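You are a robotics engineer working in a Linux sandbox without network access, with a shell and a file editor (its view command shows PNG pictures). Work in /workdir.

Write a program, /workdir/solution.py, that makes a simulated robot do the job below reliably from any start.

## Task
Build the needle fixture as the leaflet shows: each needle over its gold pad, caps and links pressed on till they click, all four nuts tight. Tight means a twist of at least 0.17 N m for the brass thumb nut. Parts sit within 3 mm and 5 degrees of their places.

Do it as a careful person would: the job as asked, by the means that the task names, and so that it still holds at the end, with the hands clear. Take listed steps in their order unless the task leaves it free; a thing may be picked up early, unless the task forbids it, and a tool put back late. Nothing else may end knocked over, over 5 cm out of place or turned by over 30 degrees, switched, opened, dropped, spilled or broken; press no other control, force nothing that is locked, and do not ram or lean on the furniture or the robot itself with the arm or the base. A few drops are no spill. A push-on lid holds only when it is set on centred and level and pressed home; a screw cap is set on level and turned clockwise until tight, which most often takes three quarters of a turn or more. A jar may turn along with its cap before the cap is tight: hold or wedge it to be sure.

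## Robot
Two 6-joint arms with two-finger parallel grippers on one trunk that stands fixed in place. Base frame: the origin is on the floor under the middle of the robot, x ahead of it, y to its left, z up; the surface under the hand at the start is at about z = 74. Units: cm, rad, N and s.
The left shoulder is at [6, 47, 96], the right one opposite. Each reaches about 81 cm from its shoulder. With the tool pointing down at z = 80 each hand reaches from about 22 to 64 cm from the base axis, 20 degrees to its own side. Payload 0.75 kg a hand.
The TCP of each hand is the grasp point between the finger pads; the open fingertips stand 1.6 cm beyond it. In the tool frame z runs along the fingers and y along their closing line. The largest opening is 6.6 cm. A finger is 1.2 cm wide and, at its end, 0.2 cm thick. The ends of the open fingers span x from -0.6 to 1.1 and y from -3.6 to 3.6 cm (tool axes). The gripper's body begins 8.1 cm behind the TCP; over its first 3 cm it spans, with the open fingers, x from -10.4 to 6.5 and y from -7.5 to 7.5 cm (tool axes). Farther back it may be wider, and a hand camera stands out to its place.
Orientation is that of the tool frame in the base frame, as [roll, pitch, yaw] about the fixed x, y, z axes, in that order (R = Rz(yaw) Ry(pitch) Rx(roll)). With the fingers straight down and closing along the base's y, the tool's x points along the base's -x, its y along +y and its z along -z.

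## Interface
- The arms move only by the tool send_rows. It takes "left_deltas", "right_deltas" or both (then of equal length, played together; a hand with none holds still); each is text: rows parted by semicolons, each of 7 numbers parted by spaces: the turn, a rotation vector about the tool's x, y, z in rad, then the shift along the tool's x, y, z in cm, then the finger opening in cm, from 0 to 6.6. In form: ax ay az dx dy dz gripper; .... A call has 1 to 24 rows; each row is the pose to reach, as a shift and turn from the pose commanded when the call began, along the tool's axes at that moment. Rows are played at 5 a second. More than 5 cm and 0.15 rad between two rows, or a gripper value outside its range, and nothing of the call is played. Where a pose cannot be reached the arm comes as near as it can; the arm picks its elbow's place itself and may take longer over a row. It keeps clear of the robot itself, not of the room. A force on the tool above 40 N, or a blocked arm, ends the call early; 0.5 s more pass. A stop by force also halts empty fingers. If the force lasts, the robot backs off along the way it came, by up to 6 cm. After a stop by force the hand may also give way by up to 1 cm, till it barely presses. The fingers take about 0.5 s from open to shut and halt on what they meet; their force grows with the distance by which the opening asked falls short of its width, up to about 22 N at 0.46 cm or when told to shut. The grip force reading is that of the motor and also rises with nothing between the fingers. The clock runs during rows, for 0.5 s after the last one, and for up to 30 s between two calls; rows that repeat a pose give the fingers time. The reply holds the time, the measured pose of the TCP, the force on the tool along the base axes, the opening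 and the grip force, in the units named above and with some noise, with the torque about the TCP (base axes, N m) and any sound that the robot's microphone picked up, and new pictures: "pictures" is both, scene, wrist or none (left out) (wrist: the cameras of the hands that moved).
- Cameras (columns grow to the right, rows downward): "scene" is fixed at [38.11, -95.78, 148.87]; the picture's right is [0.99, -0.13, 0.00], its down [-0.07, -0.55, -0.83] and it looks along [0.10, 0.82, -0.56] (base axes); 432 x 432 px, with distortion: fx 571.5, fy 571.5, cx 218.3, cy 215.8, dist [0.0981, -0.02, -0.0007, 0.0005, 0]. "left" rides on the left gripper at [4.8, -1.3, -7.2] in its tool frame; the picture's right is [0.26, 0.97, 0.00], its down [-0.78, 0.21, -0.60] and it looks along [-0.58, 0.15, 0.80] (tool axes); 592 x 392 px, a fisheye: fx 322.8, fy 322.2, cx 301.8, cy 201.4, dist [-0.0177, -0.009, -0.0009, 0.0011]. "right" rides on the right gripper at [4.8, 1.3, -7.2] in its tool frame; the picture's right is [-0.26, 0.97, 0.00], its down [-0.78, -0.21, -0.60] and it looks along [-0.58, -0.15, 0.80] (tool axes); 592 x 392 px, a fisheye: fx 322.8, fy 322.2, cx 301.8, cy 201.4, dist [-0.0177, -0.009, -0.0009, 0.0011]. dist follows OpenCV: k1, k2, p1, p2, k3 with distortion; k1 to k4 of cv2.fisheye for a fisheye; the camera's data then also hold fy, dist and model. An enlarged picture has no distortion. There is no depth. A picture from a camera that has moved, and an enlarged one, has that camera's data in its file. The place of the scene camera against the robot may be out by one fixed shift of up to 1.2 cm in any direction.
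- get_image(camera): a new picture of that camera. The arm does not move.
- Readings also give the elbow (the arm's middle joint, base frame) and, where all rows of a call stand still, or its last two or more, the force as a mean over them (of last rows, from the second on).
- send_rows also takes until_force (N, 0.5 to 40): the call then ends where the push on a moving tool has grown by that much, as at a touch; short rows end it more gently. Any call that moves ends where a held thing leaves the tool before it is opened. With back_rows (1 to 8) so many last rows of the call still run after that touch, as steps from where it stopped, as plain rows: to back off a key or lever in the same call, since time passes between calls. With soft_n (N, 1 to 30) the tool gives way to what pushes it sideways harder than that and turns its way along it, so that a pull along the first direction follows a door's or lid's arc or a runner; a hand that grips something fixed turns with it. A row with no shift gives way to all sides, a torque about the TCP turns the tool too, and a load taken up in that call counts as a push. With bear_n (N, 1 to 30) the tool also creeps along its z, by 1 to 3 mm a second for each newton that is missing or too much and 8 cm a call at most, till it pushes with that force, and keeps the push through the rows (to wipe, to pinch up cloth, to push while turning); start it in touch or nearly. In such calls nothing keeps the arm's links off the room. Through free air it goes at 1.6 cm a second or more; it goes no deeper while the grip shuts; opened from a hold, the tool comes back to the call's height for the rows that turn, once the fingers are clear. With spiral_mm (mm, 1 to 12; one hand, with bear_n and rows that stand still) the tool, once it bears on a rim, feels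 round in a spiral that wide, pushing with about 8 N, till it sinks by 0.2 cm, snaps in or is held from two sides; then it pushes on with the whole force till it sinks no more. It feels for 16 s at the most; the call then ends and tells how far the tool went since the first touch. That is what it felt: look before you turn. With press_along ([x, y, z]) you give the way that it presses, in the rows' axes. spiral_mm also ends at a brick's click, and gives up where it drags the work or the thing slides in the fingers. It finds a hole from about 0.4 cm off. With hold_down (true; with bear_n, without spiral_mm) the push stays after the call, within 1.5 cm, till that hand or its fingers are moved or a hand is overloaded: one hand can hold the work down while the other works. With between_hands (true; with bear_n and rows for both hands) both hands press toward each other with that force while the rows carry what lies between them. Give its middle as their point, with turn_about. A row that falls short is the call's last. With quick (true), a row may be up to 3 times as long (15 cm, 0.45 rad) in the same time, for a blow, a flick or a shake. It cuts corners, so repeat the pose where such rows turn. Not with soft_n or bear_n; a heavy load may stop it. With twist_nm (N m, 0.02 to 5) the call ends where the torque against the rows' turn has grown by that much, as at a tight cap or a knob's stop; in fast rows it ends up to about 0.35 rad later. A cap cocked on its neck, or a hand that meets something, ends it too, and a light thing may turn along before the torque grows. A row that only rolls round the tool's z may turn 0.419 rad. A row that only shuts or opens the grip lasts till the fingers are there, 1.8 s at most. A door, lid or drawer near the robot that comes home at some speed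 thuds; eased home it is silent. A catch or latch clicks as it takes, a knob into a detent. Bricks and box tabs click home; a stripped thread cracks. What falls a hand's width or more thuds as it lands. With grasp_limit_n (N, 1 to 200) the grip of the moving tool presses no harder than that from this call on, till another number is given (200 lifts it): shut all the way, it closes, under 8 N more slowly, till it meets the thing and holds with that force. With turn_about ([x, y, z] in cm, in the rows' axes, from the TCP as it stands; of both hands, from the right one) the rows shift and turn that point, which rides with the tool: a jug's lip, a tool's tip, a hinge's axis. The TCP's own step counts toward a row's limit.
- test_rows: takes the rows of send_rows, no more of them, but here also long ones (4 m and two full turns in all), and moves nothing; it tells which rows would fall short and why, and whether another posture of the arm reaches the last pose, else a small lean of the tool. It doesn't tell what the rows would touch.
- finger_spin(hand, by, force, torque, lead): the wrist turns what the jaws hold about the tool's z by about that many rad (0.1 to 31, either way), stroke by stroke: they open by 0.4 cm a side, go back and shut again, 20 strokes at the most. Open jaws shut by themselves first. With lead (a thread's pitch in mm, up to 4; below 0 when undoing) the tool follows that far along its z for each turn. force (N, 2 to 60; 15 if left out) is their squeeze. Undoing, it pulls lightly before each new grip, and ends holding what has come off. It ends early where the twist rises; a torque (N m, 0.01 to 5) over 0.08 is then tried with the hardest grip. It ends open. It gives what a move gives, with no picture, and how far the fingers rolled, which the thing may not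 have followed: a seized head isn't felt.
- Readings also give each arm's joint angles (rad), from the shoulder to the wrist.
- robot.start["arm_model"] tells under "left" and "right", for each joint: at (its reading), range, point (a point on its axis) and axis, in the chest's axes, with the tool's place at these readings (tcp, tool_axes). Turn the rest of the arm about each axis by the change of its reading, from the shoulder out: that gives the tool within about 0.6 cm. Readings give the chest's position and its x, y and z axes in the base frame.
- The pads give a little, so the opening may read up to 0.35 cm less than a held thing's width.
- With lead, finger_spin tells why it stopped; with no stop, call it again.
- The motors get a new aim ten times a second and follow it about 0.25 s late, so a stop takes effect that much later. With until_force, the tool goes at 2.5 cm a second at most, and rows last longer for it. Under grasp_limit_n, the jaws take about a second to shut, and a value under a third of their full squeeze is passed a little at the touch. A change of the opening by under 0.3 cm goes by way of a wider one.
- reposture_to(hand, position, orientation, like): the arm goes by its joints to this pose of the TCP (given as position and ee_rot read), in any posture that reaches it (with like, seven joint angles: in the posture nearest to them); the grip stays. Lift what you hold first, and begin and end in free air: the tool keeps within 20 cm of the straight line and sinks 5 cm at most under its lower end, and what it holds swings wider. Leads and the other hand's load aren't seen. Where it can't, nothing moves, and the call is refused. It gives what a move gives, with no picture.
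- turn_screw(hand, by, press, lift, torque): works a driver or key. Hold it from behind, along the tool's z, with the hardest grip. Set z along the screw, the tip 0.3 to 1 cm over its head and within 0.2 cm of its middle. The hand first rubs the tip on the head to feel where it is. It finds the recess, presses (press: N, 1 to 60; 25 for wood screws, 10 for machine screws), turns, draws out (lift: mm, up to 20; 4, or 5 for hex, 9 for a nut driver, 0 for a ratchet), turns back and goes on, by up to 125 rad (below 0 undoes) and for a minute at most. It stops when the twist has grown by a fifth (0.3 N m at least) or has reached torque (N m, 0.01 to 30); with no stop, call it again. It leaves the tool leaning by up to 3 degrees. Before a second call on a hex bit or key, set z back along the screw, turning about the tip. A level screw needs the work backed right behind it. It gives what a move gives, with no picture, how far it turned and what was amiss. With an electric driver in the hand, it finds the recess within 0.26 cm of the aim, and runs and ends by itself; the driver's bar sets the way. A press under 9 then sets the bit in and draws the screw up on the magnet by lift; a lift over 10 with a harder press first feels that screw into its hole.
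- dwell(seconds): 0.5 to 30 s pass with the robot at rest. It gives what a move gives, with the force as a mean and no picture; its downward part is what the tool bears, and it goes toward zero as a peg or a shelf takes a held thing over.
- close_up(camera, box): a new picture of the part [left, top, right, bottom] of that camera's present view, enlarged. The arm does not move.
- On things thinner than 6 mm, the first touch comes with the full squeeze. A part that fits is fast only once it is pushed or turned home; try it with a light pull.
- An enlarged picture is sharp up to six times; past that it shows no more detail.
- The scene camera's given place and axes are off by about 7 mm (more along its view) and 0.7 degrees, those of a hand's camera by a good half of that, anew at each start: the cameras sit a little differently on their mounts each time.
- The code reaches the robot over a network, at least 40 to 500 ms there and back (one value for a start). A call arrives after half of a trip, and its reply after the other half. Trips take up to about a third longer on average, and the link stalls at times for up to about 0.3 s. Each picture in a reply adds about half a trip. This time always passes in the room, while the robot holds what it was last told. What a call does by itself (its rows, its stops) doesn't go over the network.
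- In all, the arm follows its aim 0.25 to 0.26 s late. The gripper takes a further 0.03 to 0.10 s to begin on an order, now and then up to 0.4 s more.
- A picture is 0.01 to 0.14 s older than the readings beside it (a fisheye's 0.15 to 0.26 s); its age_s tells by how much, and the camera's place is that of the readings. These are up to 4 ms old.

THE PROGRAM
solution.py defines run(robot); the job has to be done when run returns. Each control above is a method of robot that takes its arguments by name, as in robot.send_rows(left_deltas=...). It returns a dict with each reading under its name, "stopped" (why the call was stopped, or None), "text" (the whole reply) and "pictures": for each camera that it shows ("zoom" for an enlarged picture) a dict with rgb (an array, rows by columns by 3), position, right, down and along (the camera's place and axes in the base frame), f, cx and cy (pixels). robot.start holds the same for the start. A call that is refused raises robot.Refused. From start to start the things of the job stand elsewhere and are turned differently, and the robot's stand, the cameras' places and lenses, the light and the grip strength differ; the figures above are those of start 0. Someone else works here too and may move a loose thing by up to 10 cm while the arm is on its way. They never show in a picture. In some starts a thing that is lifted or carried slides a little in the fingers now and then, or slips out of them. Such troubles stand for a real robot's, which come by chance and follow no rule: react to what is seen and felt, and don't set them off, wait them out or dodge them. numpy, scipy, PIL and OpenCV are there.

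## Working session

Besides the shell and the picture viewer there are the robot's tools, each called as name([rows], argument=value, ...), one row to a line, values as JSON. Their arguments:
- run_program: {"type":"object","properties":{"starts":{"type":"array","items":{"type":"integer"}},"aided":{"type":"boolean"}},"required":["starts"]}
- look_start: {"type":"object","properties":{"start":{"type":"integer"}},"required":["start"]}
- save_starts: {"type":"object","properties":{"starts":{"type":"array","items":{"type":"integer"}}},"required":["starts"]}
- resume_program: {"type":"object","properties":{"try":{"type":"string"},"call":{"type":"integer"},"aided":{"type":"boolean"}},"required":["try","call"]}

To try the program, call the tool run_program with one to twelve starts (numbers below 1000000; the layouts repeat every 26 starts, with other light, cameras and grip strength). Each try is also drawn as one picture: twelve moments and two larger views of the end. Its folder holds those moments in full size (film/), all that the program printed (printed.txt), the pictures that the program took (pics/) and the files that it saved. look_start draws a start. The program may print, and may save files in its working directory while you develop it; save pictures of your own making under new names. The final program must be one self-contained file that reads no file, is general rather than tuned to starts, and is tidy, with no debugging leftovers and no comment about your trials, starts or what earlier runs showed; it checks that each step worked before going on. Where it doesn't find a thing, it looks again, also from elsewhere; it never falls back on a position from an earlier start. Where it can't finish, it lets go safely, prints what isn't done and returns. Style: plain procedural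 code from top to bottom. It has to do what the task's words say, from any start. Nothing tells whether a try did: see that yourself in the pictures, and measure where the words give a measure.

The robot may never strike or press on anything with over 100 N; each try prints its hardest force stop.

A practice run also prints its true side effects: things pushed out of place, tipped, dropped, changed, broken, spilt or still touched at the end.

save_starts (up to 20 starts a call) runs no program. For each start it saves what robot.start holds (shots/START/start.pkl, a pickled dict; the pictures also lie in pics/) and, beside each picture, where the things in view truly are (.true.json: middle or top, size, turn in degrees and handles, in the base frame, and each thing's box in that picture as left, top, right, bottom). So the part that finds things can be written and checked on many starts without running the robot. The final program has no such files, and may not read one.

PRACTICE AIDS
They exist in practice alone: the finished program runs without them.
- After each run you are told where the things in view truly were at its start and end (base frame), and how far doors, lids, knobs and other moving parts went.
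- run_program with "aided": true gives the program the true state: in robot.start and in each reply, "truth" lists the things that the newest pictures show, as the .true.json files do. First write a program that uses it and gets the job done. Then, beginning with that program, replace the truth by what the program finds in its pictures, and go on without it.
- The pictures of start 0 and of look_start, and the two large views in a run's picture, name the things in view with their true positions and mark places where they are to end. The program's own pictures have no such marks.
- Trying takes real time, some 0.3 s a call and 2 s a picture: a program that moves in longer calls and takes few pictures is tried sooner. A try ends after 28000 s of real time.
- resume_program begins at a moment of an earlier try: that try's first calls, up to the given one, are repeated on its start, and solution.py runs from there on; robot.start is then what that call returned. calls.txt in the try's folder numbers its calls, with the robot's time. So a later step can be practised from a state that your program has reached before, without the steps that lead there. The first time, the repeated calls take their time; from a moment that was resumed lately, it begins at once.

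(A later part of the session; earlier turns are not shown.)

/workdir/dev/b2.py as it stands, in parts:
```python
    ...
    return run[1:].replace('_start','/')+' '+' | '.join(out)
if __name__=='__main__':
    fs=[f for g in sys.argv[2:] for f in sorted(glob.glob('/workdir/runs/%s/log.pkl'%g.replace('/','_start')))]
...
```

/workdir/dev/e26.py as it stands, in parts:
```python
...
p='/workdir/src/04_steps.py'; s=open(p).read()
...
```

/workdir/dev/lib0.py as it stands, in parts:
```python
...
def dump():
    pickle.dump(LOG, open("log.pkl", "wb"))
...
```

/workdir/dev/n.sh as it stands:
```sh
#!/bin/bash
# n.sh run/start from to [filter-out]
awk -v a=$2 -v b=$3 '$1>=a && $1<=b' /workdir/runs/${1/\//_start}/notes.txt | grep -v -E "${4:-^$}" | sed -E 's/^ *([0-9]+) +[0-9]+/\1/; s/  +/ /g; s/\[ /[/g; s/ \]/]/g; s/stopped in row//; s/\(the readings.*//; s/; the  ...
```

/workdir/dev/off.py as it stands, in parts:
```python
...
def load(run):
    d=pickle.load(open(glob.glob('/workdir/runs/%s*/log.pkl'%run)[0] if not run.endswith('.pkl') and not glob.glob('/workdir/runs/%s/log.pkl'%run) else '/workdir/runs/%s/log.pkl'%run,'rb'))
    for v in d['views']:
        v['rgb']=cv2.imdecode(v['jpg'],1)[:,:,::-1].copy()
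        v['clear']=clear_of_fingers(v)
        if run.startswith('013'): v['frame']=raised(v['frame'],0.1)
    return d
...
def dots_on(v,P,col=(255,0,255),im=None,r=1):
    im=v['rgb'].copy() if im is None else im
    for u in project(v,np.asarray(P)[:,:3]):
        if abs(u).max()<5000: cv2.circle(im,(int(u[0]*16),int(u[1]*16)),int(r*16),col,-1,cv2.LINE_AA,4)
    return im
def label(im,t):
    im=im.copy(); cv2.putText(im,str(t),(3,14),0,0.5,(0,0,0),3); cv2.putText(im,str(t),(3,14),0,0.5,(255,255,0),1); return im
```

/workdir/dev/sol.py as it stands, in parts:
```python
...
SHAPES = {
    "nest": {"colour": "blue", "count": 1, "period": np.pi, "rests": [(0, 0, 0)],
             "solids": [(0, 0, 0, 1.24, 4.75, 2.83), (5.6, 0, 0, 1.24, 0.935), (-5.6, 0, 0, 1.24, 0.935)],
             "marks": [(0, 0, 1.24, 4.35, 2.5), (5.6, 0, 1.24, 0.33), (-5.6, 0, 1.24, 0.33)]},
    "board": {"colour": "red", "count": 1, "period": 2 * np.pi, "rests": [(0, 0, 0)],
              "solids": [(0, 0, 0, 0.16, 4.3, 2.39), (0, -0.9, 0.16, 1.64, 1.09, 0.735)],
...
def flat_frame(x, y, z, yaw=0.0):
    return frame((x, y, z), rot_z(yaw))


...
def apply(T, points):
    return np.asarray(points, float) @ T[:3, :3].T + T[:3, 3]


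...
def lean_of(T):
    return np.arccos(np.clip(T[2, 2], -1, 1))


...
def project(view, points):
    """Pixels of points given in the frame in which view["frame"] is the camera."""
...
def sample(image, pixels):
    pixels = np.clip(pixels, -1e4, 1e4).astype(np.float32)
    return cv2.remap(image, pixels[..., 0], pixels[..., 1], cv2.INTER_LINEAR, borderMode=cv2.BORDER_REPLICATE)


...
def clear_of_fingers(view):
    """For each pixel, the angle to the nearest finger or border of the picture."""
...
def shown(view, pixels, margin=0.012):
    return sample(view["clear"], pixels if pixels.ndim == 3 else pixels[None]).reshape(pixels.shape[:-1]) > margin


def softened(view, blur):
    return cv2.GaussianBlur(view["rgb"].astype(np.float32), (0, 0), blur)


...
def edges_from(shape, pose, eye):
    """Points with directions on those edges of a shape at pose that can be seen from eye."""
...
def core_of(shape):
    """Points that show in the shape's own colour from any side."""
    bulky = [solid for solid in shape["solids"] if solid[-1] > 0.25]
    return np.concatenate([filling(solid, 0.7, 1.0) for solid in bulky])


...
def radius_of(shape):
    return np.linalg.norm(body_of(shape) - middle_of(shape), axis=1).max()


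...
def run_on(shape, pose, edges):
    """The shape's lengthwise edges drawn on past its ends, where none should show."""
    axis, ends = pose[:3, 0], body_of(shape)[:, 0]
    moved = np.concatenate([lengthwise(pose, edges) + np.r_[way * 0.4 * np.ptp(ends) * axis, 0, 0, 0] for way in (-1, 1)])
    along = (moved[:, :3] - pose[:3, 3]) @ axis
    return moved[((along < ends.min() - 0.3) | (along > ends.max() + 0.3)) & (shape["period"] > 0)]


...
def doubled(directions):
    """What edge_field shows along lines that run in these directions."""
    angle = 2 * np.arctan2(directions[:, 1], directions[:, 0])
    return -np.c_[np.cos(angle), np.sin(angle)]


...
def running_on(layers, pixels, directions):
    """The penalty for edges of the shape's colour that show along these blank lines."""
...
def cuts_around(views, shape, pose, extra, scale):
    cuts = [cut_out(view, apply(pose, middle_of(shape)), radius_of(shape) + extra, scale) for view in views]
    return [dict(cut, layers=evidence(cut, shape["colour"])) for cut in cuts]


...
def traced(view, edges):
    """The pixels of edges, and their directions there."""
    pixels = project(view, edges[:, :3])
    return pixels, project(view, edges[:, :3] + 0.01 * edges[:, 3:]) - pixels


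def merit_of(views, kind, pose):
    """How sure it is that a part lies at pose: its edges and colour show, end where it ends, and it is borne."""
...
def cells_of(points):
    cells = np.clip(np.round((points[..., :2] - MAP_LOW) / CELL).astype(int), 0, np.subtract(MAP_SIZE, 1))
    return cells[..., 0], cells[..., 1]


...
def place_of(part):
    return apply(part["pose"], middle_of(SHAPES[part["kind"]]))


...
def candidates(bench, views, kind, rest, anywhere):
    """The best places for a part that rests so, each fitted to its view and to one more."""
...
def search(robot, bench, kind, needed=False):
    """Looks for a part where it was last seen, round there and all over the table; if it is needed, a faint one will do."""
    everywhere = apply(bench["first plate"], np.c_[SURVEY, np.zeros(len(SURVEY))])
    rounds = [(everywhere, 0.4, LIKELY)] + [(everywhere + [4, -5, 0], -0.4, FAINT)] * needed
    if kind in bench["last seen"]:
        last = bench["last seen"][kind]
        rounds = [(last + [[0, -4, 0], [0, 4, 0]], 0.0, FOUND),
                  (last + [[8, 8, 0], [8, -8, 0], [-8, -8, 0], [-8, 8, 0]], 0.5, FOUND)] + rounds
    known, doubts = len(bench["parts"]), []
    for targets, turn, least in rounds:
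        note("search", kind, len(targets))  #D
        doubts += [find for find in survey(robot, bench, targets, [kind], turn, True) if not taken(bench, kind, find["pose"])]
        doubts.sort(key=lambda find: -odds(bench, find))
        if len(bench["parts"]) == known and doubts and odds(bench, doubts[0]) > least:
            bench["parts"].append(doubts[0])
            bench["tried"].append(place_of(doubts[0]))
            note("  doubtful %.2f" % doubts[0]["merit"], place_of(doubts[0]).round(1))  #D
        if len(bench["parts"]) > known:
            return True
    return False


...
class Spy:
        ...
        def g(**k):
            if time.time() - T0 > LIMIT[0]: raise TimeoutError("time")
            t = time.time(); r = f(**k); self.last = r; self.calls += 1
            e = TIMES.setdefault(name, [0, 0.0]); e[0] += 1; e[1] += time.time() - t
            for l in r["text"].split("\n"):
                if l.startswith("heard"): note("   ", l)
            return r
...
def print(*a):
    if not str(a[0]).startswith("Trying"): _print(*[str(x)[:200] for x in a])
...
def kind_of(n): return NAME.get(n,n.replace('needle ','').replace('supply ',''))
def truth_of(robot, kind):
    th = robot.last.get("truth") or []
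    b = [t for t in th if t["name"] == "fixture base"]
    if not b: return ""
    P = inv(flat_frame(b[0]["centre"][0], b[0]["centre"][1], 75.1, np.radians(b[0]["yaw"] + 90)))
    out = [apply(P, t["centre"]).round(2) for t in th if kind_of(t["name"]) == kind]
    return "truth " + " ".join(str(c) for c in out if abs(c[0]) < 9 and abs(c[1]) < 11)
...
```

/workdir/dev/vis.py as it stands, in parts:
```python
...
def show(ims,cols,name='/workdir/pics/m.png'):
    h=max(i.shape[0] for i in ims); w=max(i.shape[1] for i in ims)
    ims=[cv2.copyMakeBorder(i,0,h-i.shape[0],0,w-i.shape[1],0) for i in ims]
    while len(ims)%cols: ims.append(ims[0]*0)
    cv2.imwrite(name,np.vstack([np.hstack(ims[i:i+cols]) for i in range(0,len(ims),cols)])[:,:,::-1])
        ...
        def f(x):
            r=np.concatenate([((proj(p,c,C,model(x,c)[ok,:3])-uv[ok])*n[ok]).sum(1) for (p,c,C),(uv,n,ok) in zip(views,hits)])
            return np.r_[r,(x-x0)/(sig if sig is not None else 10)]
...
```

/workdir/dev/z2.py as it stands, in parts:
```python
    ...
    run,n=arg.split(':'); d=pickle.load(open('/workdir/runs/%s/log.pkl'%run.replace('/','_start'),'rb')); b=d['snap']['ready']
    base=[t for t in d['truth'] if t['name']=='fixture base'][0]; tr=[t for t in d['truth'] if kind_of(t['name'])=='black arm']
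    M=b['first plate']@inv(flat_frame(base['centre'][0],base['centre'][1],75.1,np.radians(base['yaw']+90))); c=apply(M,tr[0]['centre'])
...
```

View /workdir/pics/m.png

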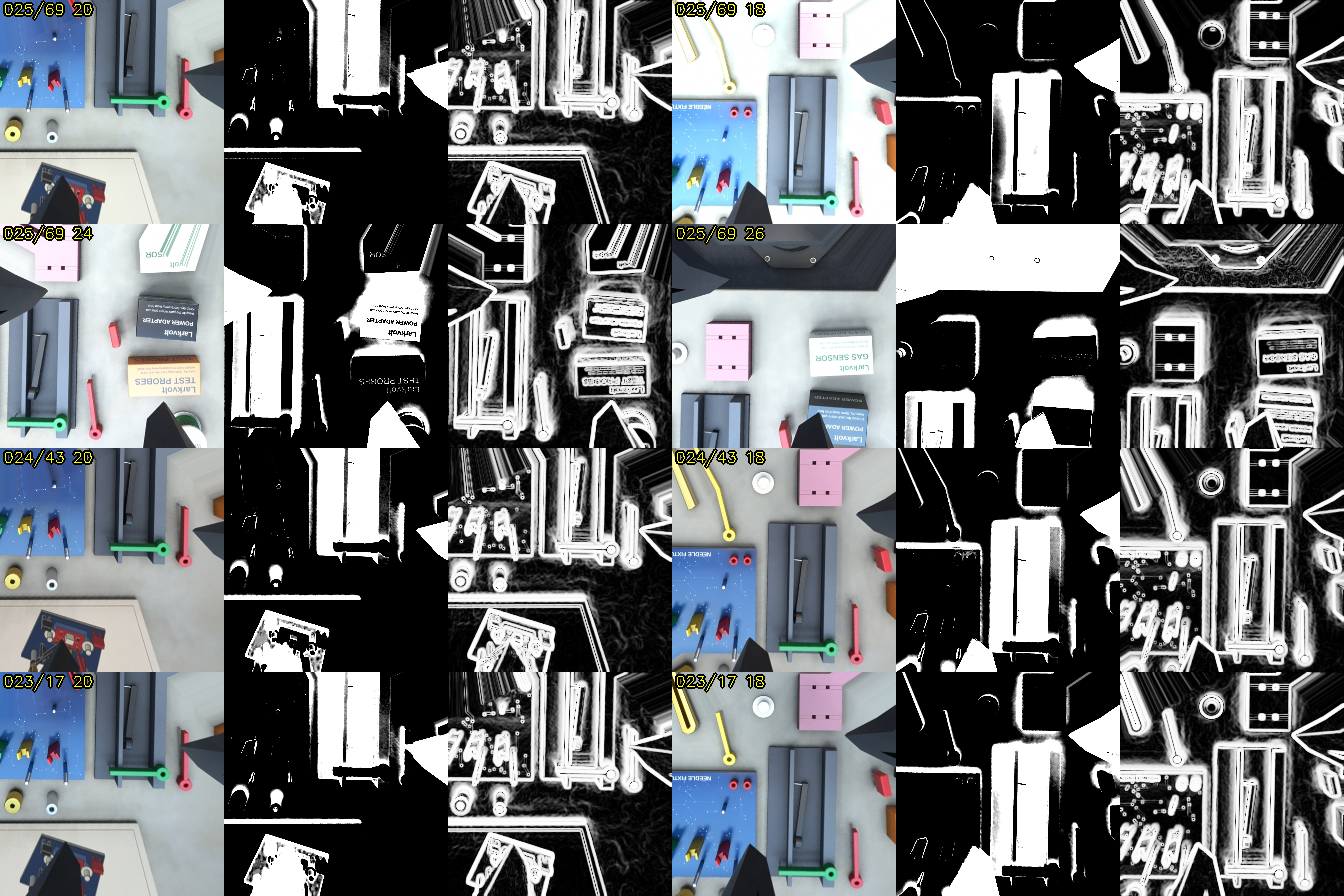

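```bash
cd /workdir/dev; cat > z3.py <<'EOF'
from off import *
import sol, multiprocessing as mp
# collects fitted candidates for the black arm (true and false) with per-solid shares
K='black arm'; shape=SHAPES[K]
def one(f):
    run=f.split('/')[-2]; d=pickle.load(open(f,'rb')); b=d['snap'].get('ready')
    if not b: return []
    base=[t for t in d['truth'] if t['name']=='fixture base'][0]; tr=[t for t in d['truth'] if kind_of(t['name'])==K]
    if not tr: return []
    M=b['first plate']@inv(flat_frame(base['centre'][0],base['centre'][1],75.1,np.radians(base['yaw']+90))); c=apply(M,tr[0]['centre'])
    b['parts']=[p for p in b['parts'] if p['kind']!=K]; b['tried']=[]
    vs=[v for v in d['views'] if 'target' in v][:14]
    for v in vs: v['rgb']=cv2.imdecode(v['jpg'],1)[:,:,::-1].copy(); v['clear']=clear_of_fingers(v)
    out=[]; ex=sol.examine
    def examine(bench,views,kind,guess,rolls):
        r=ex(bench,views,kind,guess,rolls); out.append(dict(run=run,pose=r['pose'],merit=r['merit'],views=[v['n'] for v in views],off=np.linalg.norm(place_of(r)-c),rel=place_of(r)-b['first plate'][:3,3],
            free=b['free'][cells_of(apply(r['pose'],core_of(shape)))].mean(),clutter=b['clutter'][cells_of(apply(r['pose'],core_of(shape)))].mean())); return dict(r,merit=0)
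    sol.examine=examine
    for rest in shape['rests']: candidates(b,vs,K,rest,rest[0]>1)
    sol.examine=ex
    return out
if __name__=='__main__':
    fs=[f for g in sys.argv[1:] for f in sorted(glob.glob('/workdir/runs/%s/log.pkl'%g.replace('/','_start')))]
    with mp.Pool(2) as p: res=[x for r in p.imap(one,fs) for x in r]
    pickle.dump(res,open('/tmp/blackcands.pkl','wb')); print(len(res))
EOF
time timeout 570 python3 z3.py '025/*' 024/43 023/17 024/18 024/16
```

```text
432
real	8m12.563s
user	15m0.321s
sys	0m28.880s
```

```bash
cd /workdir/dev; cat > z4.py <<'EOF'
from off import *
K='black arm'; shape=SHAPES[K]
res=pickle.load(open('/tmp/blackcands.pkl','rb')); D={}
def views(r):
    if r['run'] not in D:
        D.clear(); D[r['run']]=pickle.load(open('/workdir/runs/%s/log.pkl'%r['run'],'rb'))['views']
    vs=[D[r['run']][n] for n in r['views']]
    for v in vs:
        if 'rgb' not in v: v['rgb']=cv2.imdecode(v['jpg'],1)[:,:,::-1].copy(); v['clear']=clear_of_fingers(v)
    return vs
keep=[]; seen=set()
for r in res:
    true=r['off']<0.45
    key=(r['run'],tuple((r['rel'][:2]/1.5).round()))
    if (true or r['merit']>0.33) and key not in seen or (true and 0):
        best=max([x for x in res if (x['run'],tuple((x['rel'][:2]/1.5).round()))==key],key=lambda x:x['merit']); seen.add(key); keep.append(best)
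ims=[]; rows=[]
for r in keep:
    vs=views(r); pose=r['pose']; cuts=cuts_around(vs,shape,pose,0.8*radius_of(shape),22); parts=[]
    for cut in cuts:
        e=edges_from(shape,pose,cut['frame'][:3,3]); loc=apply(inv(pose),e[:,:3]); px,dr=traced(cut,e)
        s=(sample(cut['layers'],px[None])[0,:,:2]*doubled(dr)).sum(axis=1); ok=shown(cut,px,0.008)
        groups=[np.hypot(loc[:,0],loc[:,1])<0.92,loc[:,2]<-0.1,(loc[:,0]>8.0)&(loc[:,2]>-0.1),np.abs(e[:,3:]@pose[:3,0])>0.999]
        parts.append([s[g&ok].mean() if (g&ok).sum()>2 else np.nan for g in groups]+[running_on(cut['layers'],*traced(cut,run_on(shape,pose,e)))])
    r['parts']=np.array(parts); r['im']=label(dots_on(dict(cuts[0],rgb=cuts[0]['rgb'].clip(0,255).astype(np.uint8)),edges_from(shape,pose,cuts[0]['frame'][:3,3])[::3],r=0.8),'%s %.2f'%(r['run'][-2:],r['merit']))
    rows.append(r)
pickle.dump(rows,open('/tmp/blackrows.pkl','wb'))
for r in sorted(rows,key=lambda r:-r['merit']):
    if r['merit']>0.42 or r['off']<0.45: print(r['run'][1:].replace('_start','/'),'T' if r['off']<0.45 else '-','%.2f'%r['merit'],r['rel'].round(0),'lean %3.0f'%np.degrees(lean_of(r['pose'])),'free %.1f clut %.1f'%(r['free'],r['clutter']),'ring,needle,end,bar,run',np.nanmean(r['parts'],axis=0).round(2))
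show([cv2.resize(r['im'],(220,220)) for r in sorted(rows,key=lambda r:-r['merit']) if r['off']>0.45][:24],6)
EOF
python3 z4.py 2>/dev/null
```

```text
25/39 T 0.86 [17. 27. -1.] lean   9 free 1.0 clut 0.0 ring,needle,end,bar,run [0.82 0.56 0.38 0.97 0.  ]
25/37 T 0.81 [-20.   5.  -1.] lean   9 free 1.0 clut 0.0 ring,needle,end,bar,run [0.77 0.51 0.64 0.86 0.  ]
25/37 T 0.81 [-20.   5.  -1.] lean   9 free 1.0 clut 0.0 ring,needle,end,bar,run [0.77 0.52 0.53 0.86 0.  ]
25/26 T 0.81 [-22.   9.  -0.] lean  10 free 1.0 clut 0.0 ring,needle,end,bar,run [0.78 0.2  0.52 0.89 0.  ]
25/27 T 0.80 [-15.   9.   0.] lean   3 free 1.0 clut 0.0 ring,needle,end,bar,run [0.75 0.14 0.49 0.83 0.  ]
25/31 T 0.78 [ 0. 22.  1.] lean  27 free 1.0 clut 0.0 ring,needle,end,bar,run [0.77 0.05 0.24 0.8  0.  ]
25/36 T 0.75 [-4. 21.  1.] lean   2 free 1.0 clut 0.0 ring,needle,end,bar,run [0.64 0.55 0.49 0.86 0.  ]
25/30 - 0.72 [ 8. 21.  1.] lean  20 free 1.0 clut 0.0 ring,needle,end,bar,run [0.69 0.05 0.06 0.94 0.  ]
25/45 T 0.72 [-3. 18.  1.] lean   1 free 1.0 clut 0.0 ring,needle,end,bar,run [0.69 0.41 0.52 0.81 0.  ]
24/16 T 0.72 [-9. 16.  1.] lean   1 free 1.0 clut 0.0 ring,needle,end,bar,run [0.66 0.32 0.53 0.75 0.  ]
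25/59 T 0.71 [-3. 18.  1.] lean   2 free 1.0 clut 0.0 ring,needle,end,bar,run [0.68 0.52 0.44 0.79 0.  ]
25/40 T 0.71 [-5. 20.  1.] lean   1 free 1.0 clut 0.0 ring,needle,end,bar,run [0.65 0.17 0.41 0.8  0.  ]
24/18 T 0.68 [-7. 21.  1.] lean   2 free 1.0 clut 0.0 ring,needle,end,bar,run [ 0.62 -0.52  0.31  0.8   0.  ]
25/39 - 0.66 [-17.   6.  -0.] lean   2 free 1.0 clut 0.0 ring,needle,end,bar,run [ 0.86  0.12 -0.04  0.61  0.  ]
25/35 T 0.66 [-3. 18.  1.] lean   4 free 1.0 clut 0.0 ring,needle,end,bar,run [0.61 0.51 0.38 0.76 0.  ]
25/36 - 0.65 [ 4. 17.  1.] lean   4 free 0.5 clut 1.9 ring,needle,end,bar,run [0.72 0.14 0.35 0.49 0.02]
25/40 - 0.59 [ 18. -13.   1.] lean 130 free 0.0 clut 6.4 ring,needle,end,bar,run [0.58 0.29 0.66 0.65 0.  ]
24/18 - 0.56 [-7. 21.  2.] lean  12 free 1.0 clut 0.0 ring,needle,end,bar,run [ 0.61 -0.23 -0.01  0.55  0.  ]
25/69 T 0.54 [-2. 16.  0.] lean  90 free 0.0 clut 6.1 ring,needle,end,bar,run [0.55 0.6  0.44 0.76 0.06]
25/27 - 0.54 [ 1. 17.  1.] lean   3 free 1.0 clut 0.0 ring,needle,end,bar,run [0.82 0.39 0.49 0.96 0.  ]
25/39 - 0.54 [ 1. 19.  1.] lean   7 free 0.8 clut 1.1 ring,needle,end,bar,run [ 0.74  0.05 -0.07  0.42  0.01]
25/45 - 0.53 [ 1. 22.  1.] lean   4 free 0.6 clut 0.6 ring,needle,end,bar,run [ 0.72  0.05 -0.09  0.4   0.01]
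24/16 - 0.53 [-17.   2.   1.] lean 116 free 1.0 clut 0.0 ring,needle,end,bar,run [0.54 0.33 0.17 0.79 0.03]
25/27 - 0.53 [-12.   7.   0.] lean  14 free 1.0 clut 0.0 ring,needle,end,bar,run [ 0.66 -0.37 -0.05  0.6   0.  ]
25/36 - 0.52 [-17.   5.  -0.] lean 114 free 1.0 clut 0.0 ring,needle,end,bar,run [0.55 0.39 0.27 0.7  0.  ]
25/31 - 0.52 [-21.   7.  -0.] lean 104 free 1.0 clut 0.0 ring,needle,end,bar,run [0.53 0.39 0.18 0.71 0.  ]
24/18 - 0.52 [-7. -6. -0.] lean 108 free 1.0 clut 0.0 ring,needle,end,bar,run [0.46 0.5  0.16 0.77 0.04]
25/36 - 0.51 [ 0. 16.  1.] lean   7 free 0.8 clut 1.2 ring,needle,end,bar,run [0.6   nan 0.2  0.44 0.  ]
23/17 - 0.51 [-9.  2. -1.] lean  11 free 1.0 clut 0.0 ring,needle,end,bar,run [ 0.69 -0.41 -0.22  0.47  0.01]
25/37 - 0.51 [-17.   4.   0.] lean 113 free 1.0 clut 0.0 ring,needle,end,bar,run [0.62 0.24 0.24 0.78 0.  ]
25/30 - 0.51 [-11.  17.  -1.] lean  10 free 0.8 clut 0.7 ring,needle,end,bar,run [ 0.85   nan -0.35  0.4   0.01]
25/31 - 0.51 [-7. -6. -0.] lean 107 free 1.0 clut 0.0 ring,needle,end,bar,run [0.47 0.53 0.23 0.78 0.05]
25/36 - 0.51 [-7. -6. -0.] lean 110 free 1.0 clut 0.0 ring,needle,end,bar,run [0.46 0.55 0.31 0.75 0.07]
25/45 - 0.51 [-7. -6.  0.] lean 108 free 1.0 clut 0.0 ring,needle,end,bar,run [0.48 0.52 0.27 0.72 0.06]
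25/59 - 0.51 [ 1. 22.  1.] lean   7 free 0.5 clut 0.9 ring,needle,end,bar,run [0.69 0.43 0.07 0.4  0.03]
25/40 - 0.50 [-7. -6. -0.] lean 108 free 1.0 clut 0.0 ring,needle,end,bar,run [0.47 0.49 0.23 0.78 0.06]
24/16 - 0.50 [ 3. 22.  1.] lean   1 free 1.0 clut 0.0 ring,needle,end,bar,run [ 0.77  0.09 -0.07  0.32  0.01]
25/69 - 0.50 [-7. -6. -0.] lean 108 free 1.0 clut 0.0 ring,needle,end,bar,run [0.44 0.61 0.25 0.76 0.07]
23/17 T 0.50 [-2. 16.  0.] lean  92 free 1.0 clut 0.0 ring,needle,end,bar,run [0.53 0.66 0.41 0.66 0.06]
25/40 - 0.49 [ 1. 18.  1.] lean   1 free 1.0 clut 0.0 ring,needle,end,bar,run [0.86 0.21 0.77 0.93 0.  ]
25/39 - 0.49 [ 18. -13.   1.] lean  42 free 0.0 clut 3.0 ring,needle,end,bar,run [ 0.62 -0.28  0.56  0.73  0.  ]
24/16 - 0.49 [-6. 20.  1.] lean  10 free 0.5 clut 1.8 ring,needle,end,bar,run [0.6  0.   0.06 0.41 0.  ]
25/39 - 0.49 [-19.  35.  -0.] lean 108 free 0.0 clut 7.4 ring,needle,end,bar,run [0.56 0.62 0.07 0.79 0.  ]
24/16 - 0.48 [-7. -6. -0.] lean 108 free 1.0 clut 0.0 ring,needle,end,bar,run [0.49 0.51 0.16 0.73 0.08]
25/35 - 0.48 [ 0. 22.  1.] lean   2 free 0.6 clut 0.6 ring,needle,end,bar,run [ 0.69 -0.01 -0.06  0.37  0.  ]
25/26 - 0.48 [ 2. 17.  1.] lean   1 free 1.0 clut 0.0 ring,needle,end,bar,run [0.85 0.26 0.77 0.93 0.  ]
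24/43 T 0.48 [-2. 16.  0.] lean  90 free 0.0 clut 5.9 ring,needle,end,bar,run [0.51 0.61 0.39 0.69 0.06]
24/18 - 0.48 [ 1. 18.  1.] lean   1 free 1.0 clut 0.0 ring,needle,end,bar,run [0.83 0.4  0.91 0.92 0.  ]
24/16 - 0.48 [ 2. 18.  1.] lean   2 free 1.0 clut 0.0 ring,needle,end,bar,run [0.84 0.27 0.87 0.94 0.  ]
25/27 - 0.47 [ 3. 23.  1.] lean   2 free 0.6 clut 0.5 ring,needle,end,bar,run [0.79 0.19 0.04 0.32 0.02]
25/30 - 0.47 [ 0. 23. -1.] lean   6 free 0.5 clut 1.2 ring,needle,end,bar,run [0.65 0.19 0.01 0.41 0.  ]
25/27 - 0.46 [ 15. -12.   0.] lean  45 free 0.3 clut 1.9 ring,needle,end,bar,run [ 0.59 -0.32  0.48  0.71  0.01]
25/45 - 0.46 [ 1. 21.  1.] lean   4 free 0.9 clut 0.3 ring,needle,end,bar,run [0.68  nan 0.05 0.23 0.  ]
25/45 - 0.46 [-19.  35.  -1.] lean 110 free 0.0 clut 7.2 ring,needle,end,bar,run [0.56 0.6  0.05 0.74 0.  ]
25/59 - 0.46 [-7. -6. -0.] lean 107 free 1.0 clut 0.0 ring,needle,end,bar,run [0.44 0.53 0.27 0.76 0.07]
25/36 - 0.45 [-19.  35.   0.] lean 104 free 0.0 clut 7.7 ring,needle,end,bar,run [0.41 0.5  0.41 0.78 0.  ]
25/30 - 0.45 [-7. -6. -0.] lean 109 free 1.0 clut 0.0 ring,needle,end,bar,run [0.42 0.5  0.17 0.76 0.07]
25/59 - 0.45 [-6. 22.  0.] lean   8 free 0.5 clut 0.8 ring,needle,end,bar,run [ 0.67 -0.02  0.05  0.31  0.01]
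24/18 - 0.45 [-10.  35.   0.] lean 123 free 0.0 clut 7.2 ring,needle,end,bar,run [0.27 0.32 0.61 0.52 0.  ]
25/69 - 0.44 [ 2. 21.  1.] lean   2 free 0.7 clut 0.4 ring,needle,end,bar,run [ 0.74 -0.01 -0.07  0.29  0.  ]
25/45 - 0.44 [-6. 22.  1.] lean  10 free 0.5 clut 0.9 ring,needle,end,bar,run [ 0.64 -0.15 -0.01  0.33  0.01]
23/17 - 0.44 [-19.  35.  -0.] lean 111 free 0.0 clut 3.4 ring,needle,end,bar,run [0.5  0.23 0.14 0.72 0.01]
25/30 - 0.43 [-12.  14.  -0.] lean   6 free 0.8 clut 1.0 ring,needle,end,bar,run [0.87 0.07 0.01 0.15 0.  ]
25/35 - 0.43 [ 18. -11.  -1.] lean  47 free 0.0 clut 1.5 ring,needle,end,bar,run [ 0.71 -0.12  0.4   0.79  0.05]
25/37 - 0.43 [-10.  34.   1.] lean  77 free 0.0 clut 7.2 ring,needle,end,bar,run [0.57 0.38 0.21 0.59 0.  ]
25/59 - 0.43 [10. 28. -1.] lean   9 free 1.0 clut 0.0 ring,needle,end,bar,run [0.78 0.55 0.66 0.95 0.  ]
25/26 - 0.43 [-7. -6. -0.] lean 108 free 1.0 clut 0.0 ring,needle,end,bar,run [0.47 0.5  0.19 0.73 0.08]
```

View /workdir/pics/m.png

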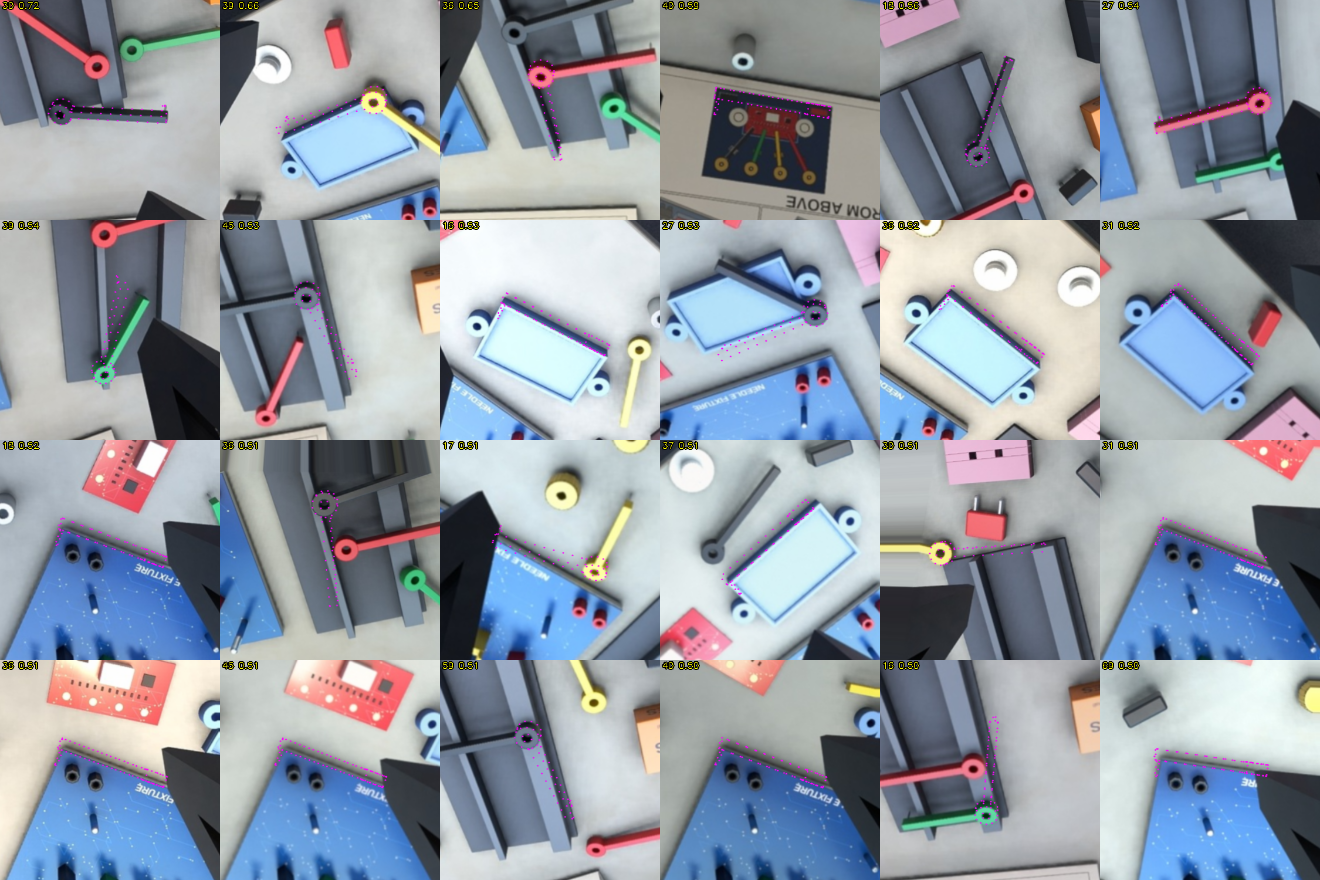

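```bash
cd /workdir/dev; cat > z5.py <<'EOF'
from off import *
def ridge(view,shape,pose):
    root=shape['solids'][2][0]; eye=apply(inv(pose),view['frame'][:3,3])-[root,0,-0.6]
    side=np.cross(eye,[0,0,1]); s=np.linalg.norm(side)/np.linalg.norm(eye); side/=np.linalg.norm(side)
    t,z=np.mgrid[-0.5:0.51:0.05,-1.0:-0.29:0.1]
    pts=np.array([root,0,0])+t[...,None]*side+z[...,None]*[0,0,1]
    px=project(view,apply(pose,pts.reshape(-1,3)))
    if not shown(view,px).all(): return np.nan,s
    lv=np.log(sample(softened(view,0.03*view['f']/np.linalg.norm(eye)),px[None])[0]+10.).mean(axis=1).reshape(t.shape)
    c,l,r=lv[5:-5],lv[:-10],lv[10:]
    up=np.median(np.minimum(c-l,c-r),axis=1).max(); dn=np.median(np.minimum(l-c,r-c),axis=1).max()
    return (round(float(up),2),round(float(dn),2)),round(float(s),2)
def plain(view,shape,pose):
    root=shape['solids'][2][0]; eye=apply(inv(pose),view['frame'][:3,3])-[4,0,.44]
    pts=np.c_[np.linspace(1.4,root-0.3,30),np.zeros(30),np.full(30,0.44)]
    px=project(view,apply(pose,pts)); ok=shown(view,px)
    if ok.sum()<8: return np.nan
    lv=np.log(sample(softened(view,0.05*view['f']/np.linalg.norm(eye)),px[None])[0]+10.)[ok]
    return round(float(np.abs(lv-np.median(lv,axis=0)).max(axis=1).mean()),2)
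if __name__=='__main__':
    rows=pickle.load(open('/tmp/blackrows.pkl','rb')); D={}
    for r in sorted(rows,key=lambda r:r['run']):
        if abs(r['pose'][2,2])<0.75 and r['merit']>0.4:
            if r['run'] not in D: D.clear(); D[r['run']]=pickle.load(open('/workdir/runs/%s/log.pkl'%r['run'],'rb'))['views']
            vs=[D[r['run']][n] for n in r['views']]
            for v in vs:
                if 'rgb' not in v: v['rgb']=cv2.imdecode(v['jpg'],1)[:,:,::-1].copy(); v['clear']=clear_of_fingers(v)
            print(r['run'][1:].replace('_start','/'),'T' if r['off']<0.45 else '-','%.2f'%r['merit'],r['rel'].round(0),[ridge(v,SHAPES['black arm'],r['pose']) for v in vs],[plain(v,SHAPES['black arm'],r['pose']) for v in vs])
    for f in sorted(glob.glob('/workdir/runs/02[2-5]*/log.pkl')):
        for v in pickle.load(open(f,'rb'))['views']:
            if 'fit' in v and 'arm' in v['fit'][0] and v['tag'].startswith('take') and abs(v['fit'][1][2,2])<0.7:
                v['rgb']=cv2.imdecode(v['jpg'],1)[:,:,::-1].copy(); v['clear']=clear_of_fingers(v); k,T=v['fit']
                print(f.split('/')[-2],v['n'],k,T[:3,3].round(0),'%.2f'%merit_of([v],k,T),ridge(v,SHAPES[k],T),plain(v,SHAPES[k],T))
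EOF
python3 z5.py 2>&1 | cut -c1-150
```

```text
23/17 - 0.44 [-19.  35.  -0.] [((0.0, 0.05), 1.0), ((-0.08, 0.08), 1.0)] [0.09, 0.1]
23/17 - 0.40 [ 2. 15. -0.] [((0.1, 0.55), 0.99), ((0.09, 0.15), 1.0)] [0.14, 0.04]
23/17 T 0.50 [-2. 16.  0.] [((1.05, 0.24), 0.92), ((0.8, 0.25), 0.97)] [0.03, 0.03]
24/16 - 0.48 [-7. -6. -0.] [((0.06, 0.07), 1.0), ((0.17, 0.25), 0.94)] [0.04, 0.13]
24/16 - 0.53 [-17.   2.   1.] [((0.21, 0.14), 1.0), ((0.11, 0.32), 1.0)] [0.03, 0.08]
24/18 - 0.52 [-7. -6. -0.] [((0.11, 0.16), 1.0), ((0.2, 0.28), 0.94)] [0.04, 0.05]
24/18 - 0.45 [-10.  35.   0.] [((0.02, 0.77), 1.0), ((0.05, 0.43), 0.94)] [0.04, 0.21]
24/43 - 0.42 [-7. -6. -0.] [((0.08, 0.14), 1.0), ((0.1, 0.24), 0.94)] [0.04, 0.04]
24/43 T 0.48 [-2. 16.  0.] [((1.18, 0.19), 0.92), ((0.94, 0.22), 0.97)] [0.05, 0.03]
25/26 - 0.43 [-7. -6. -0.] [((0.05, 0.06), 1.0), ((0.16, 0.25), 0.94)] [0.04, 0.05]
25/26 - 0.41 [-19.  35.  -0.] [((0.0, 0.06), 0.97)] [0.12]
25/26 - 0.41 [-23.  10.   0.] [((-0.08, -0.09), 1.0), ((-0.05, -0.08), 0.98)] [0.08, 0.12]
25/27 - 0.46 [ 15. -12.   0.] [((0.02, 0.01), 1.0), ((-0.0, 0.01), 1.0)] [0.06, 0.07]
25/30 - 0.45 [-7. -6. -0.] [((0.06, 0.07), 1.0), ((0.2, 0.25), 0.95)] [0.05, 0.04]
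25/31 - 0.52 [-21.   7.  -0.] [((0.14, 0.7), 1.0), ((0.27, 0.68), 1.0)] [0.07, 0.04]
25/31 - 0.51 [-7. -6. -0.] [((0.08, 0.09), 1.0), ((0.22, 0.28), 0.94)] [0.04, 0.04]
25/35 - 0.43 [ 18. -11.  -1.] [((-0.0, -0.01), 1.0), ((-0.01, -0.01), 1.0)] [0.02, 0.01]
25/36 - 0.52 [-17.   5.  -0.] [((0.21, 0.65), 1.0), ((0.24, 0.41), 1.0)] [0.24, 0.23]
25/36 - 0.51 [-7. -6. -0.] [((0.08, 0.11), 1.0), ((0.11, 0.33), 0.94)] [0.07, 0.09]
25/36 - 0.45 [-19.  35.   0.] [((0.0, 0.06), 0.99)] [0.09]
25/37 - 0.43 [-10.  34.   1.] [((0.06, -0.0), 1.0)] [0.02]
25/37 - 0.41 [-20.  35.   0.] [((-0.0, 0.06), 0.99)] [0.08]
25/37 - 0.51 [-17.   4.   0.] [((0.27, 0.21), 1.0), ((0.17, 0.27), 1.0)] [0.04, 0.03]
25/39 - 0.49 [ 18. -13.   1.] [((0.02, 0.0), 1.0), ((-0.0, -0.0), 1.0)] [0.06, 0.06]
25/39 - 0.49 [-19.  35.  -0.] [((-0.0, 0.05), 1.0)] [0.09]
25/40 - 0.40 [ 3. 23. -0.] [((-0.14, 0.34), 1.0), ((-0.14, 0.29), 0.94)] [0.12, 0.13]
25/40 - 0.50 [-7. -6. -0.] [((0.09, 0.11), 1.0), ((0.25, 0.29), 0.95)] [0.03, 0.04]
25/40 - 0.59 [ 18. -13.   1.] [((-0.0, 0.02), 1.0), ((0.01, 0.02), 1.0)] [0.07, 0.09]
25/45 - 0.51 [-7. -6.  0.] [((0.02, 0.02), 1.0), ((0.13, 0.24), 0.94)] [0.06, 0.07]
25/45 - 0.46 [-19.  35.  -1.] [((-0.0, 0.04), 1.0)] [0.11]
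25/59 - 0.46 [-7. -6. -0.] [((0.06, 0.08), 1.0), ((0.22, 0.26), 0.94)] [0.07, 0.04]
25/69 T 0.54 [-2. 16.  0.] [((0.98, 0.19), 0.92), ((0.6, 0.25), 0.97)] [0.05, 0.02]
25/69 - 0.50 [-7. -6. -0.] [((-0.08, 0.07), 1.0), ((0.0, 0.25), 0.93)] [0.05, 0.07]
25/69 - 0.42 [-4. 33. -1.] [((-0.0, -0.01), 1.0), ((0.09, -0.01), 1.0)] [0.04, 0.04]
022_start17 157 yellow arm [ 32. -20.  75.] 0.73 ((0.32, 0.29), 0.99) 0.04
022_start7 60 green arm [47.  6. 75.] 0.62 ((-0.03, 0.47), 0.91) 0.05
022_start7 125 green arm [32. -8. 75.] 0.63 ((0.05, 0.34), 0.99) 0.02
022_start8 40 yellow arm [45. 11. 75.] 0.70 ((0.16, 0.05), 0.99) 0.12
024_start3 154 black arm [38.  5. 75.] 0.69 ((0.12, 0.2), 0.99) 0.11
024_start33 66 green arm [47.  6. 75.] 0.63 (nan, np.float64(0.9903924759727537)) 0.09
024_start34 52 yellow arm [45. 11. 75.] 0.74 ((0.1, 0.13), 1.0) 0.03
024_start34 126 yellow arm [49. 24. 75.] 0.79 ((0.44, 0.19), 1.0) 0.03
025_start59 72 green arm [47.  7. 75.] 0.48 ((0.07, 0.3), 1.0) 0.03
025_start59 136 green arm [33. -8. 75.] 0.79 ((0.16, 0.13), 1.0) 0.11
025_start69 204 black arm [ 66. -27.  76.] 0.36 ((-0.02, -0.01), 1.0) 0.1
025_start69 211 black arm [ 67. -27.  76.] 0.54 ((-0.0, 0.01), 0.99) 0.12
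025_start69 212 black arm [ 68. -27.  76.] 0.51 ((-0.0, -0.0), 0.98) 0.07
025_start69 221 black arm [ 69. -26.  76.] 0.17 ((0.0, 0.0), 1.0) 0.09
025_start69 228 black arm [ 68. -33.  76.] 0.42 ((0.0, 0.22), 0.99) 0.02
025_start69 229 black arm [ 68. -32.  76.] 0.58 ((0.01, 0.17), 0.99) 0.0
025_start69 236 black arm [ 69. -27.  76.] 0.52 ((-0.01, -0.0), 0.99) 0.09
025_start69 237 black arm [ 70. -26.  76.] 0.33 ((0.0, 0.01), 1.0) 0.07
025_start69 244 black arm [ 71. -34.  76.] 0.34 ((-0.0, -0.0), 1.0) 0.25
025_start69 251 black arm [ 70. -27.  76.] 0.51 ((0.0, 0.0), 0.99) 0.08
025_start69 252 black arm [ 70. -26.  76.] 0.31 ((-0.0, -0.0), 1.0) 0.07
025_start69 259 black arm [ 70. -27.  76.] 0.58 ((0.0, 0.0), 0.99) 0.09
025_start69 260 black arm [ 71. -26.  76.] 0.41 ((-0.0, -0.0), 1.0) 0.07
025_start69 279 black arm [ 71. -27.  76.] 0.37 ((0.0, 0.01), 1.0) 0.1
025_start69 280 black arm [ 72. -26.  76.] 0.50 ((0.0, -0.0), 0.98) 0.06
025_start69 290 black arm [ 73. -26.  76.] 0.38 ((-0.0, 0.0), 1.0) 0.09
025_start69 297 black arm [ 74. -32.  75.] 0.44 ((-0.0, 0.11), 0.99) 0.01
025_start69 298 black arm [ 75. -32.  75.] 0.43 ((0.0, 0.15), 1.0) 0.01
```

```bash
cd /workdir/dev; for s in 27 35 36 37 40; do echo == $s; grep -B4 TROUBLE ../runs/025_start$s/notes.txt | sed -E 's/^ *([0-9]+) +[0-9]+/\1/; s/  +/ /g; s/; the commanded.*//' | cut -c1-130; done; echo == 69; W=130 ./n.sh 025/69 404 440 "settle|dots"; echo == 45;  W=130 ./n.sh 025/45 130 145; W=130 ./n.sh 025/45 400 520 "settle|dots|sink|in hand|off |check"
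```

```text
== 27
572 in hand #152 [0.72 0.68 0.68 0.57] w 1.40 [ 0.15 0.04 -0.26 -0. 17.5 -0. ]
572 off [ 0.04 -0.07 4.46]
573 sink to 3.40 [0.29 0.18 4.12] w 1.40 F [-0. -2. 8.] Mz 0.18 
574 wiggled [0.36 0.24 4.1 ] w 1.40 F [4. 1. 2.] Mz 0.12 
575 TROUBLE the pillar won't go in 
== 35
240 pull 26 cost 2.3 lean 26 along 0.85
242 dots #82 24 [0.04 0.05 0.02] [-0.2 -0.2 -0.1]
244 at grip [0.05 0.04 0.06]
245 shut 1.09 of 1.10
250 TROUBLE stopped in row 14 (right hand): the held thing left the tool
--
460 in hand #120 [0.79 0.76 0.74 0.63] w 1.42 [-0.05 -0.02 -0.3 0. 11.8 0. ]
460 off [0.06 0.03 4.23]
461 sink to 3.40 [ 0.28 -0.2 4.14] w 1.42 F [ 3. -2. 4.] Mz -0.09 
462 wiggled [ 0.22 -0.14 4.14] w 1.42 F [-5. 6. 4.] Mz 0.04 
463 TROUBLE the pillar won't go in 
== 36
104 take nest right [42.1 3.1 74.6] lean 26 x -2.4 w 5.66 span 5.66 cost 0.6
109 seen #52 0.85 [-0. 0. 0.] [ 0. 0. -0.]
112 at grip [-0.04 -0.12 0.11]
113 shut 3.82 of 5.66
115 TROUBLE the fingers didn't get hold of the nest 
115 direct nest 6.3
115 take nest left [42.1 3.1 74.6] lean 26 x 2.4 w 5.66 span 5.66 cost 0.6
121 seen #53 0.20 [0.56 1.19 0.01] [0. 0. 8.4]
121 TROUBLE the nest doesn't lie as it did 
== 37
448 dots #122 43 [-0.04 0.01 -0.01] [ 0. -0. 0.]
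448 check #122 0.06 [0.11 0.09 0. ] [ 0. 0. -0.] truth [5.19 2.43 1.2 ] [ 5.25 -2.28 3.6 ] [5.2 7.26 1.2 ]
450 dots #123 39 [ 0.04 -0.02 -0.01] [-0.1 -0.1 -0.1]
450 check #123 -0.16 [ 0.04 0.1 -0. ] [-0. 0. 0.] truth [5.19 2.43 1.2 ] [ 5.25 -2.28 3.6 ] [5.2 7.26 1.2 ]
450 TROUBLE the pillar isn't in place 
--
460 take pillar right [ 43.5 -15. 78.7] lean 7 x 0.0 w 1.58 span 1.58 cost 0.0
463 seen #130 0.82 [ 0.01 -0.13 -0.05] [-0.1 -0.1 0. ]
466 at grip [ 0.22 0.14 -0.2 ]
467 shut 0.52 of 1.58
469 TROUBLE the fingers didn't get hold of the pillar 
--
469 take pillar right [ 43.5 -15.1 78.6] lean 7 x 0.0 w 1.58 span 1.58 cost 0.0
472 seen #131 0.57 [-0.28 -0.77 -0.04] [ 0.3 0.5 -0. ]
475 at grip [0.01 0.01 0.01]
476 shut 0.03 of 1.58
478 TROUBLE the fingers didn't get hold of the pillar 
== 40
177 take nut right [ 43.8 -24.4 74.9] lean 0 x 0.0 w 2.38 span 2.38 cost 0.0
179 seen #64 0.80 [ 0.04 -0.01 -0.01] [-0. 0. -0.]
182 at grip [-0.05 0.14 0.02]
183 shut 0.00 of 2.38
185 TROUBLE the fingers didn't get hold of the nut 
185 drag plan 6.9 right 20 [ 43.3 -15.9] -3 ['pillar', 'pillar', 'nut']
185 relay cost 0.7
185 take nut right [ 43.9 -24.4 74.9] lean 0 x 0.0 w 2.38 span 2.38 cost 0.0
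188 seen #65 -0.40 [0. 0. 0.] [0. 0. 0.]
188 TROUBLE the nut doesn't lie as it did 
== 69
408 seen #158 0.89 [0.04 -0.03 0.] [-0. 0. 0.4]
411 at grip [-0. 0.01 -0.06]
412 shut 0.98 of 1.08
413 put red link [35.5 2. 74.] lean 0 cost 0.9
415 in hand #159 [0.57 0.53 0.52 0.31] w 0.98 [0.05 -0. -0.06 0. 0.2 0.]
416 down [-0.06 0.23 -1.57]
416 TROUBLE something lies where the red link was to go 
417 put red link [34.5 -2.8 74.] lean 0 cost 0.7
420 in hand #160 [0.63 0.58 0.57 0.54] w 0.98 [-0.02 0.01 -0.06 0. 0.2 0.]
421 down [0.03 0.11 -0.01]
423 direct red link 0.6
423 take red link right [34.5 -2.9 75.5] lean 0 x 0.0 w 1.08 span 1.08 cost 0.0
430 seen #161 0.77 [0.09 0.04 0.] [-0. -0. 0.1]
433 at grip [-0.16 0.12 -0.02]
434 shut 1.00 of 1.08
438 in hand #162 [0.65 0.62 0.62 0.41] w 1.00 [-0.11 0.01 -0.03 0. -0.2 0.]
== 45
131 direct nest 5.3
131 take nest right [41.6 2.7 74.6] lean 26 x -2.4 w 5.66 span 5.66 cost 0.6
134 seen #60 0.84 [-0.13 0.09 0.] [-0. 0. 0.1]
137 at grip [-0.16 -0.14 0.18]
138 shut 1.76 of 5.66
140 TROUBLE the fingers didn't get hold of the nest 
140 direct nest 5.5
140 take nest right [41.5 2.8 74.6] lean 17 x -2.4 w 5.66 span 5.66 cost 1.4
143 seen #61 0.50 [-0.93 3.34 0.] [0. 0. 5.8]
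401 seen #105 0.79 [-0.05 -0.24 0.] [-0. -0. 0.]
404 at grip [0.05 -0.1 0.04]
405 shut 1.49 of 1.58
432 wiggled [0.28 0.19 4.19] w 1.48 F [1. 1. 0.] Mz -0.01 
449 FITTED pillar True
449 direct pillar 0.6
449 take pillar right [32.7 -24.1 75.2] lean 0 x 0.0 w 1.58 span 1.58 cost 0.0
451 seen #114 0.74 [-0.06 0.01 -0.] [-0. -0. 0.]
454 at grip [-0.04 0.06 0.13]
455 shut 1.47 of 1.58
469 FITTED pillar True
469 direct pillar 3.1
469 take pillar right [61.2 -22.8 75.2] lean 9 x 0.0 w 1.58 span 1.58 cost 0.0
471 seen #118 0.79 [0.17 0.06 -0.] [-0. -0. -0.]
474 at grip [0.15 -0.15 0.16]
475 shut 1.41 of 1.58
476 TROUBLE  6 (right hand): the held thing left the tool
477 search pillar 2
489 inspect pillar 0.48 -> 0.53 odds 0.61 [62.2 -21.3 74.8] lean 90
489 direct pillar 3.7
489 take pillar right [61.8 -17.2 75.2] lean 17 x 0.0 w 1.58 span 1.58 cost 0.0
492 seen #125 0.88 [-0.04 0.09 0.] [-0. 0. -0.]
495 at grip [-0.05 -0. 0.13]
496 shut 1.46 of 1.58
518 FITTED pillar True
518 direct pillar inf
518 relay cost inf
518 TROUBLE no way to move the pillar 
518 search pillar 2
```

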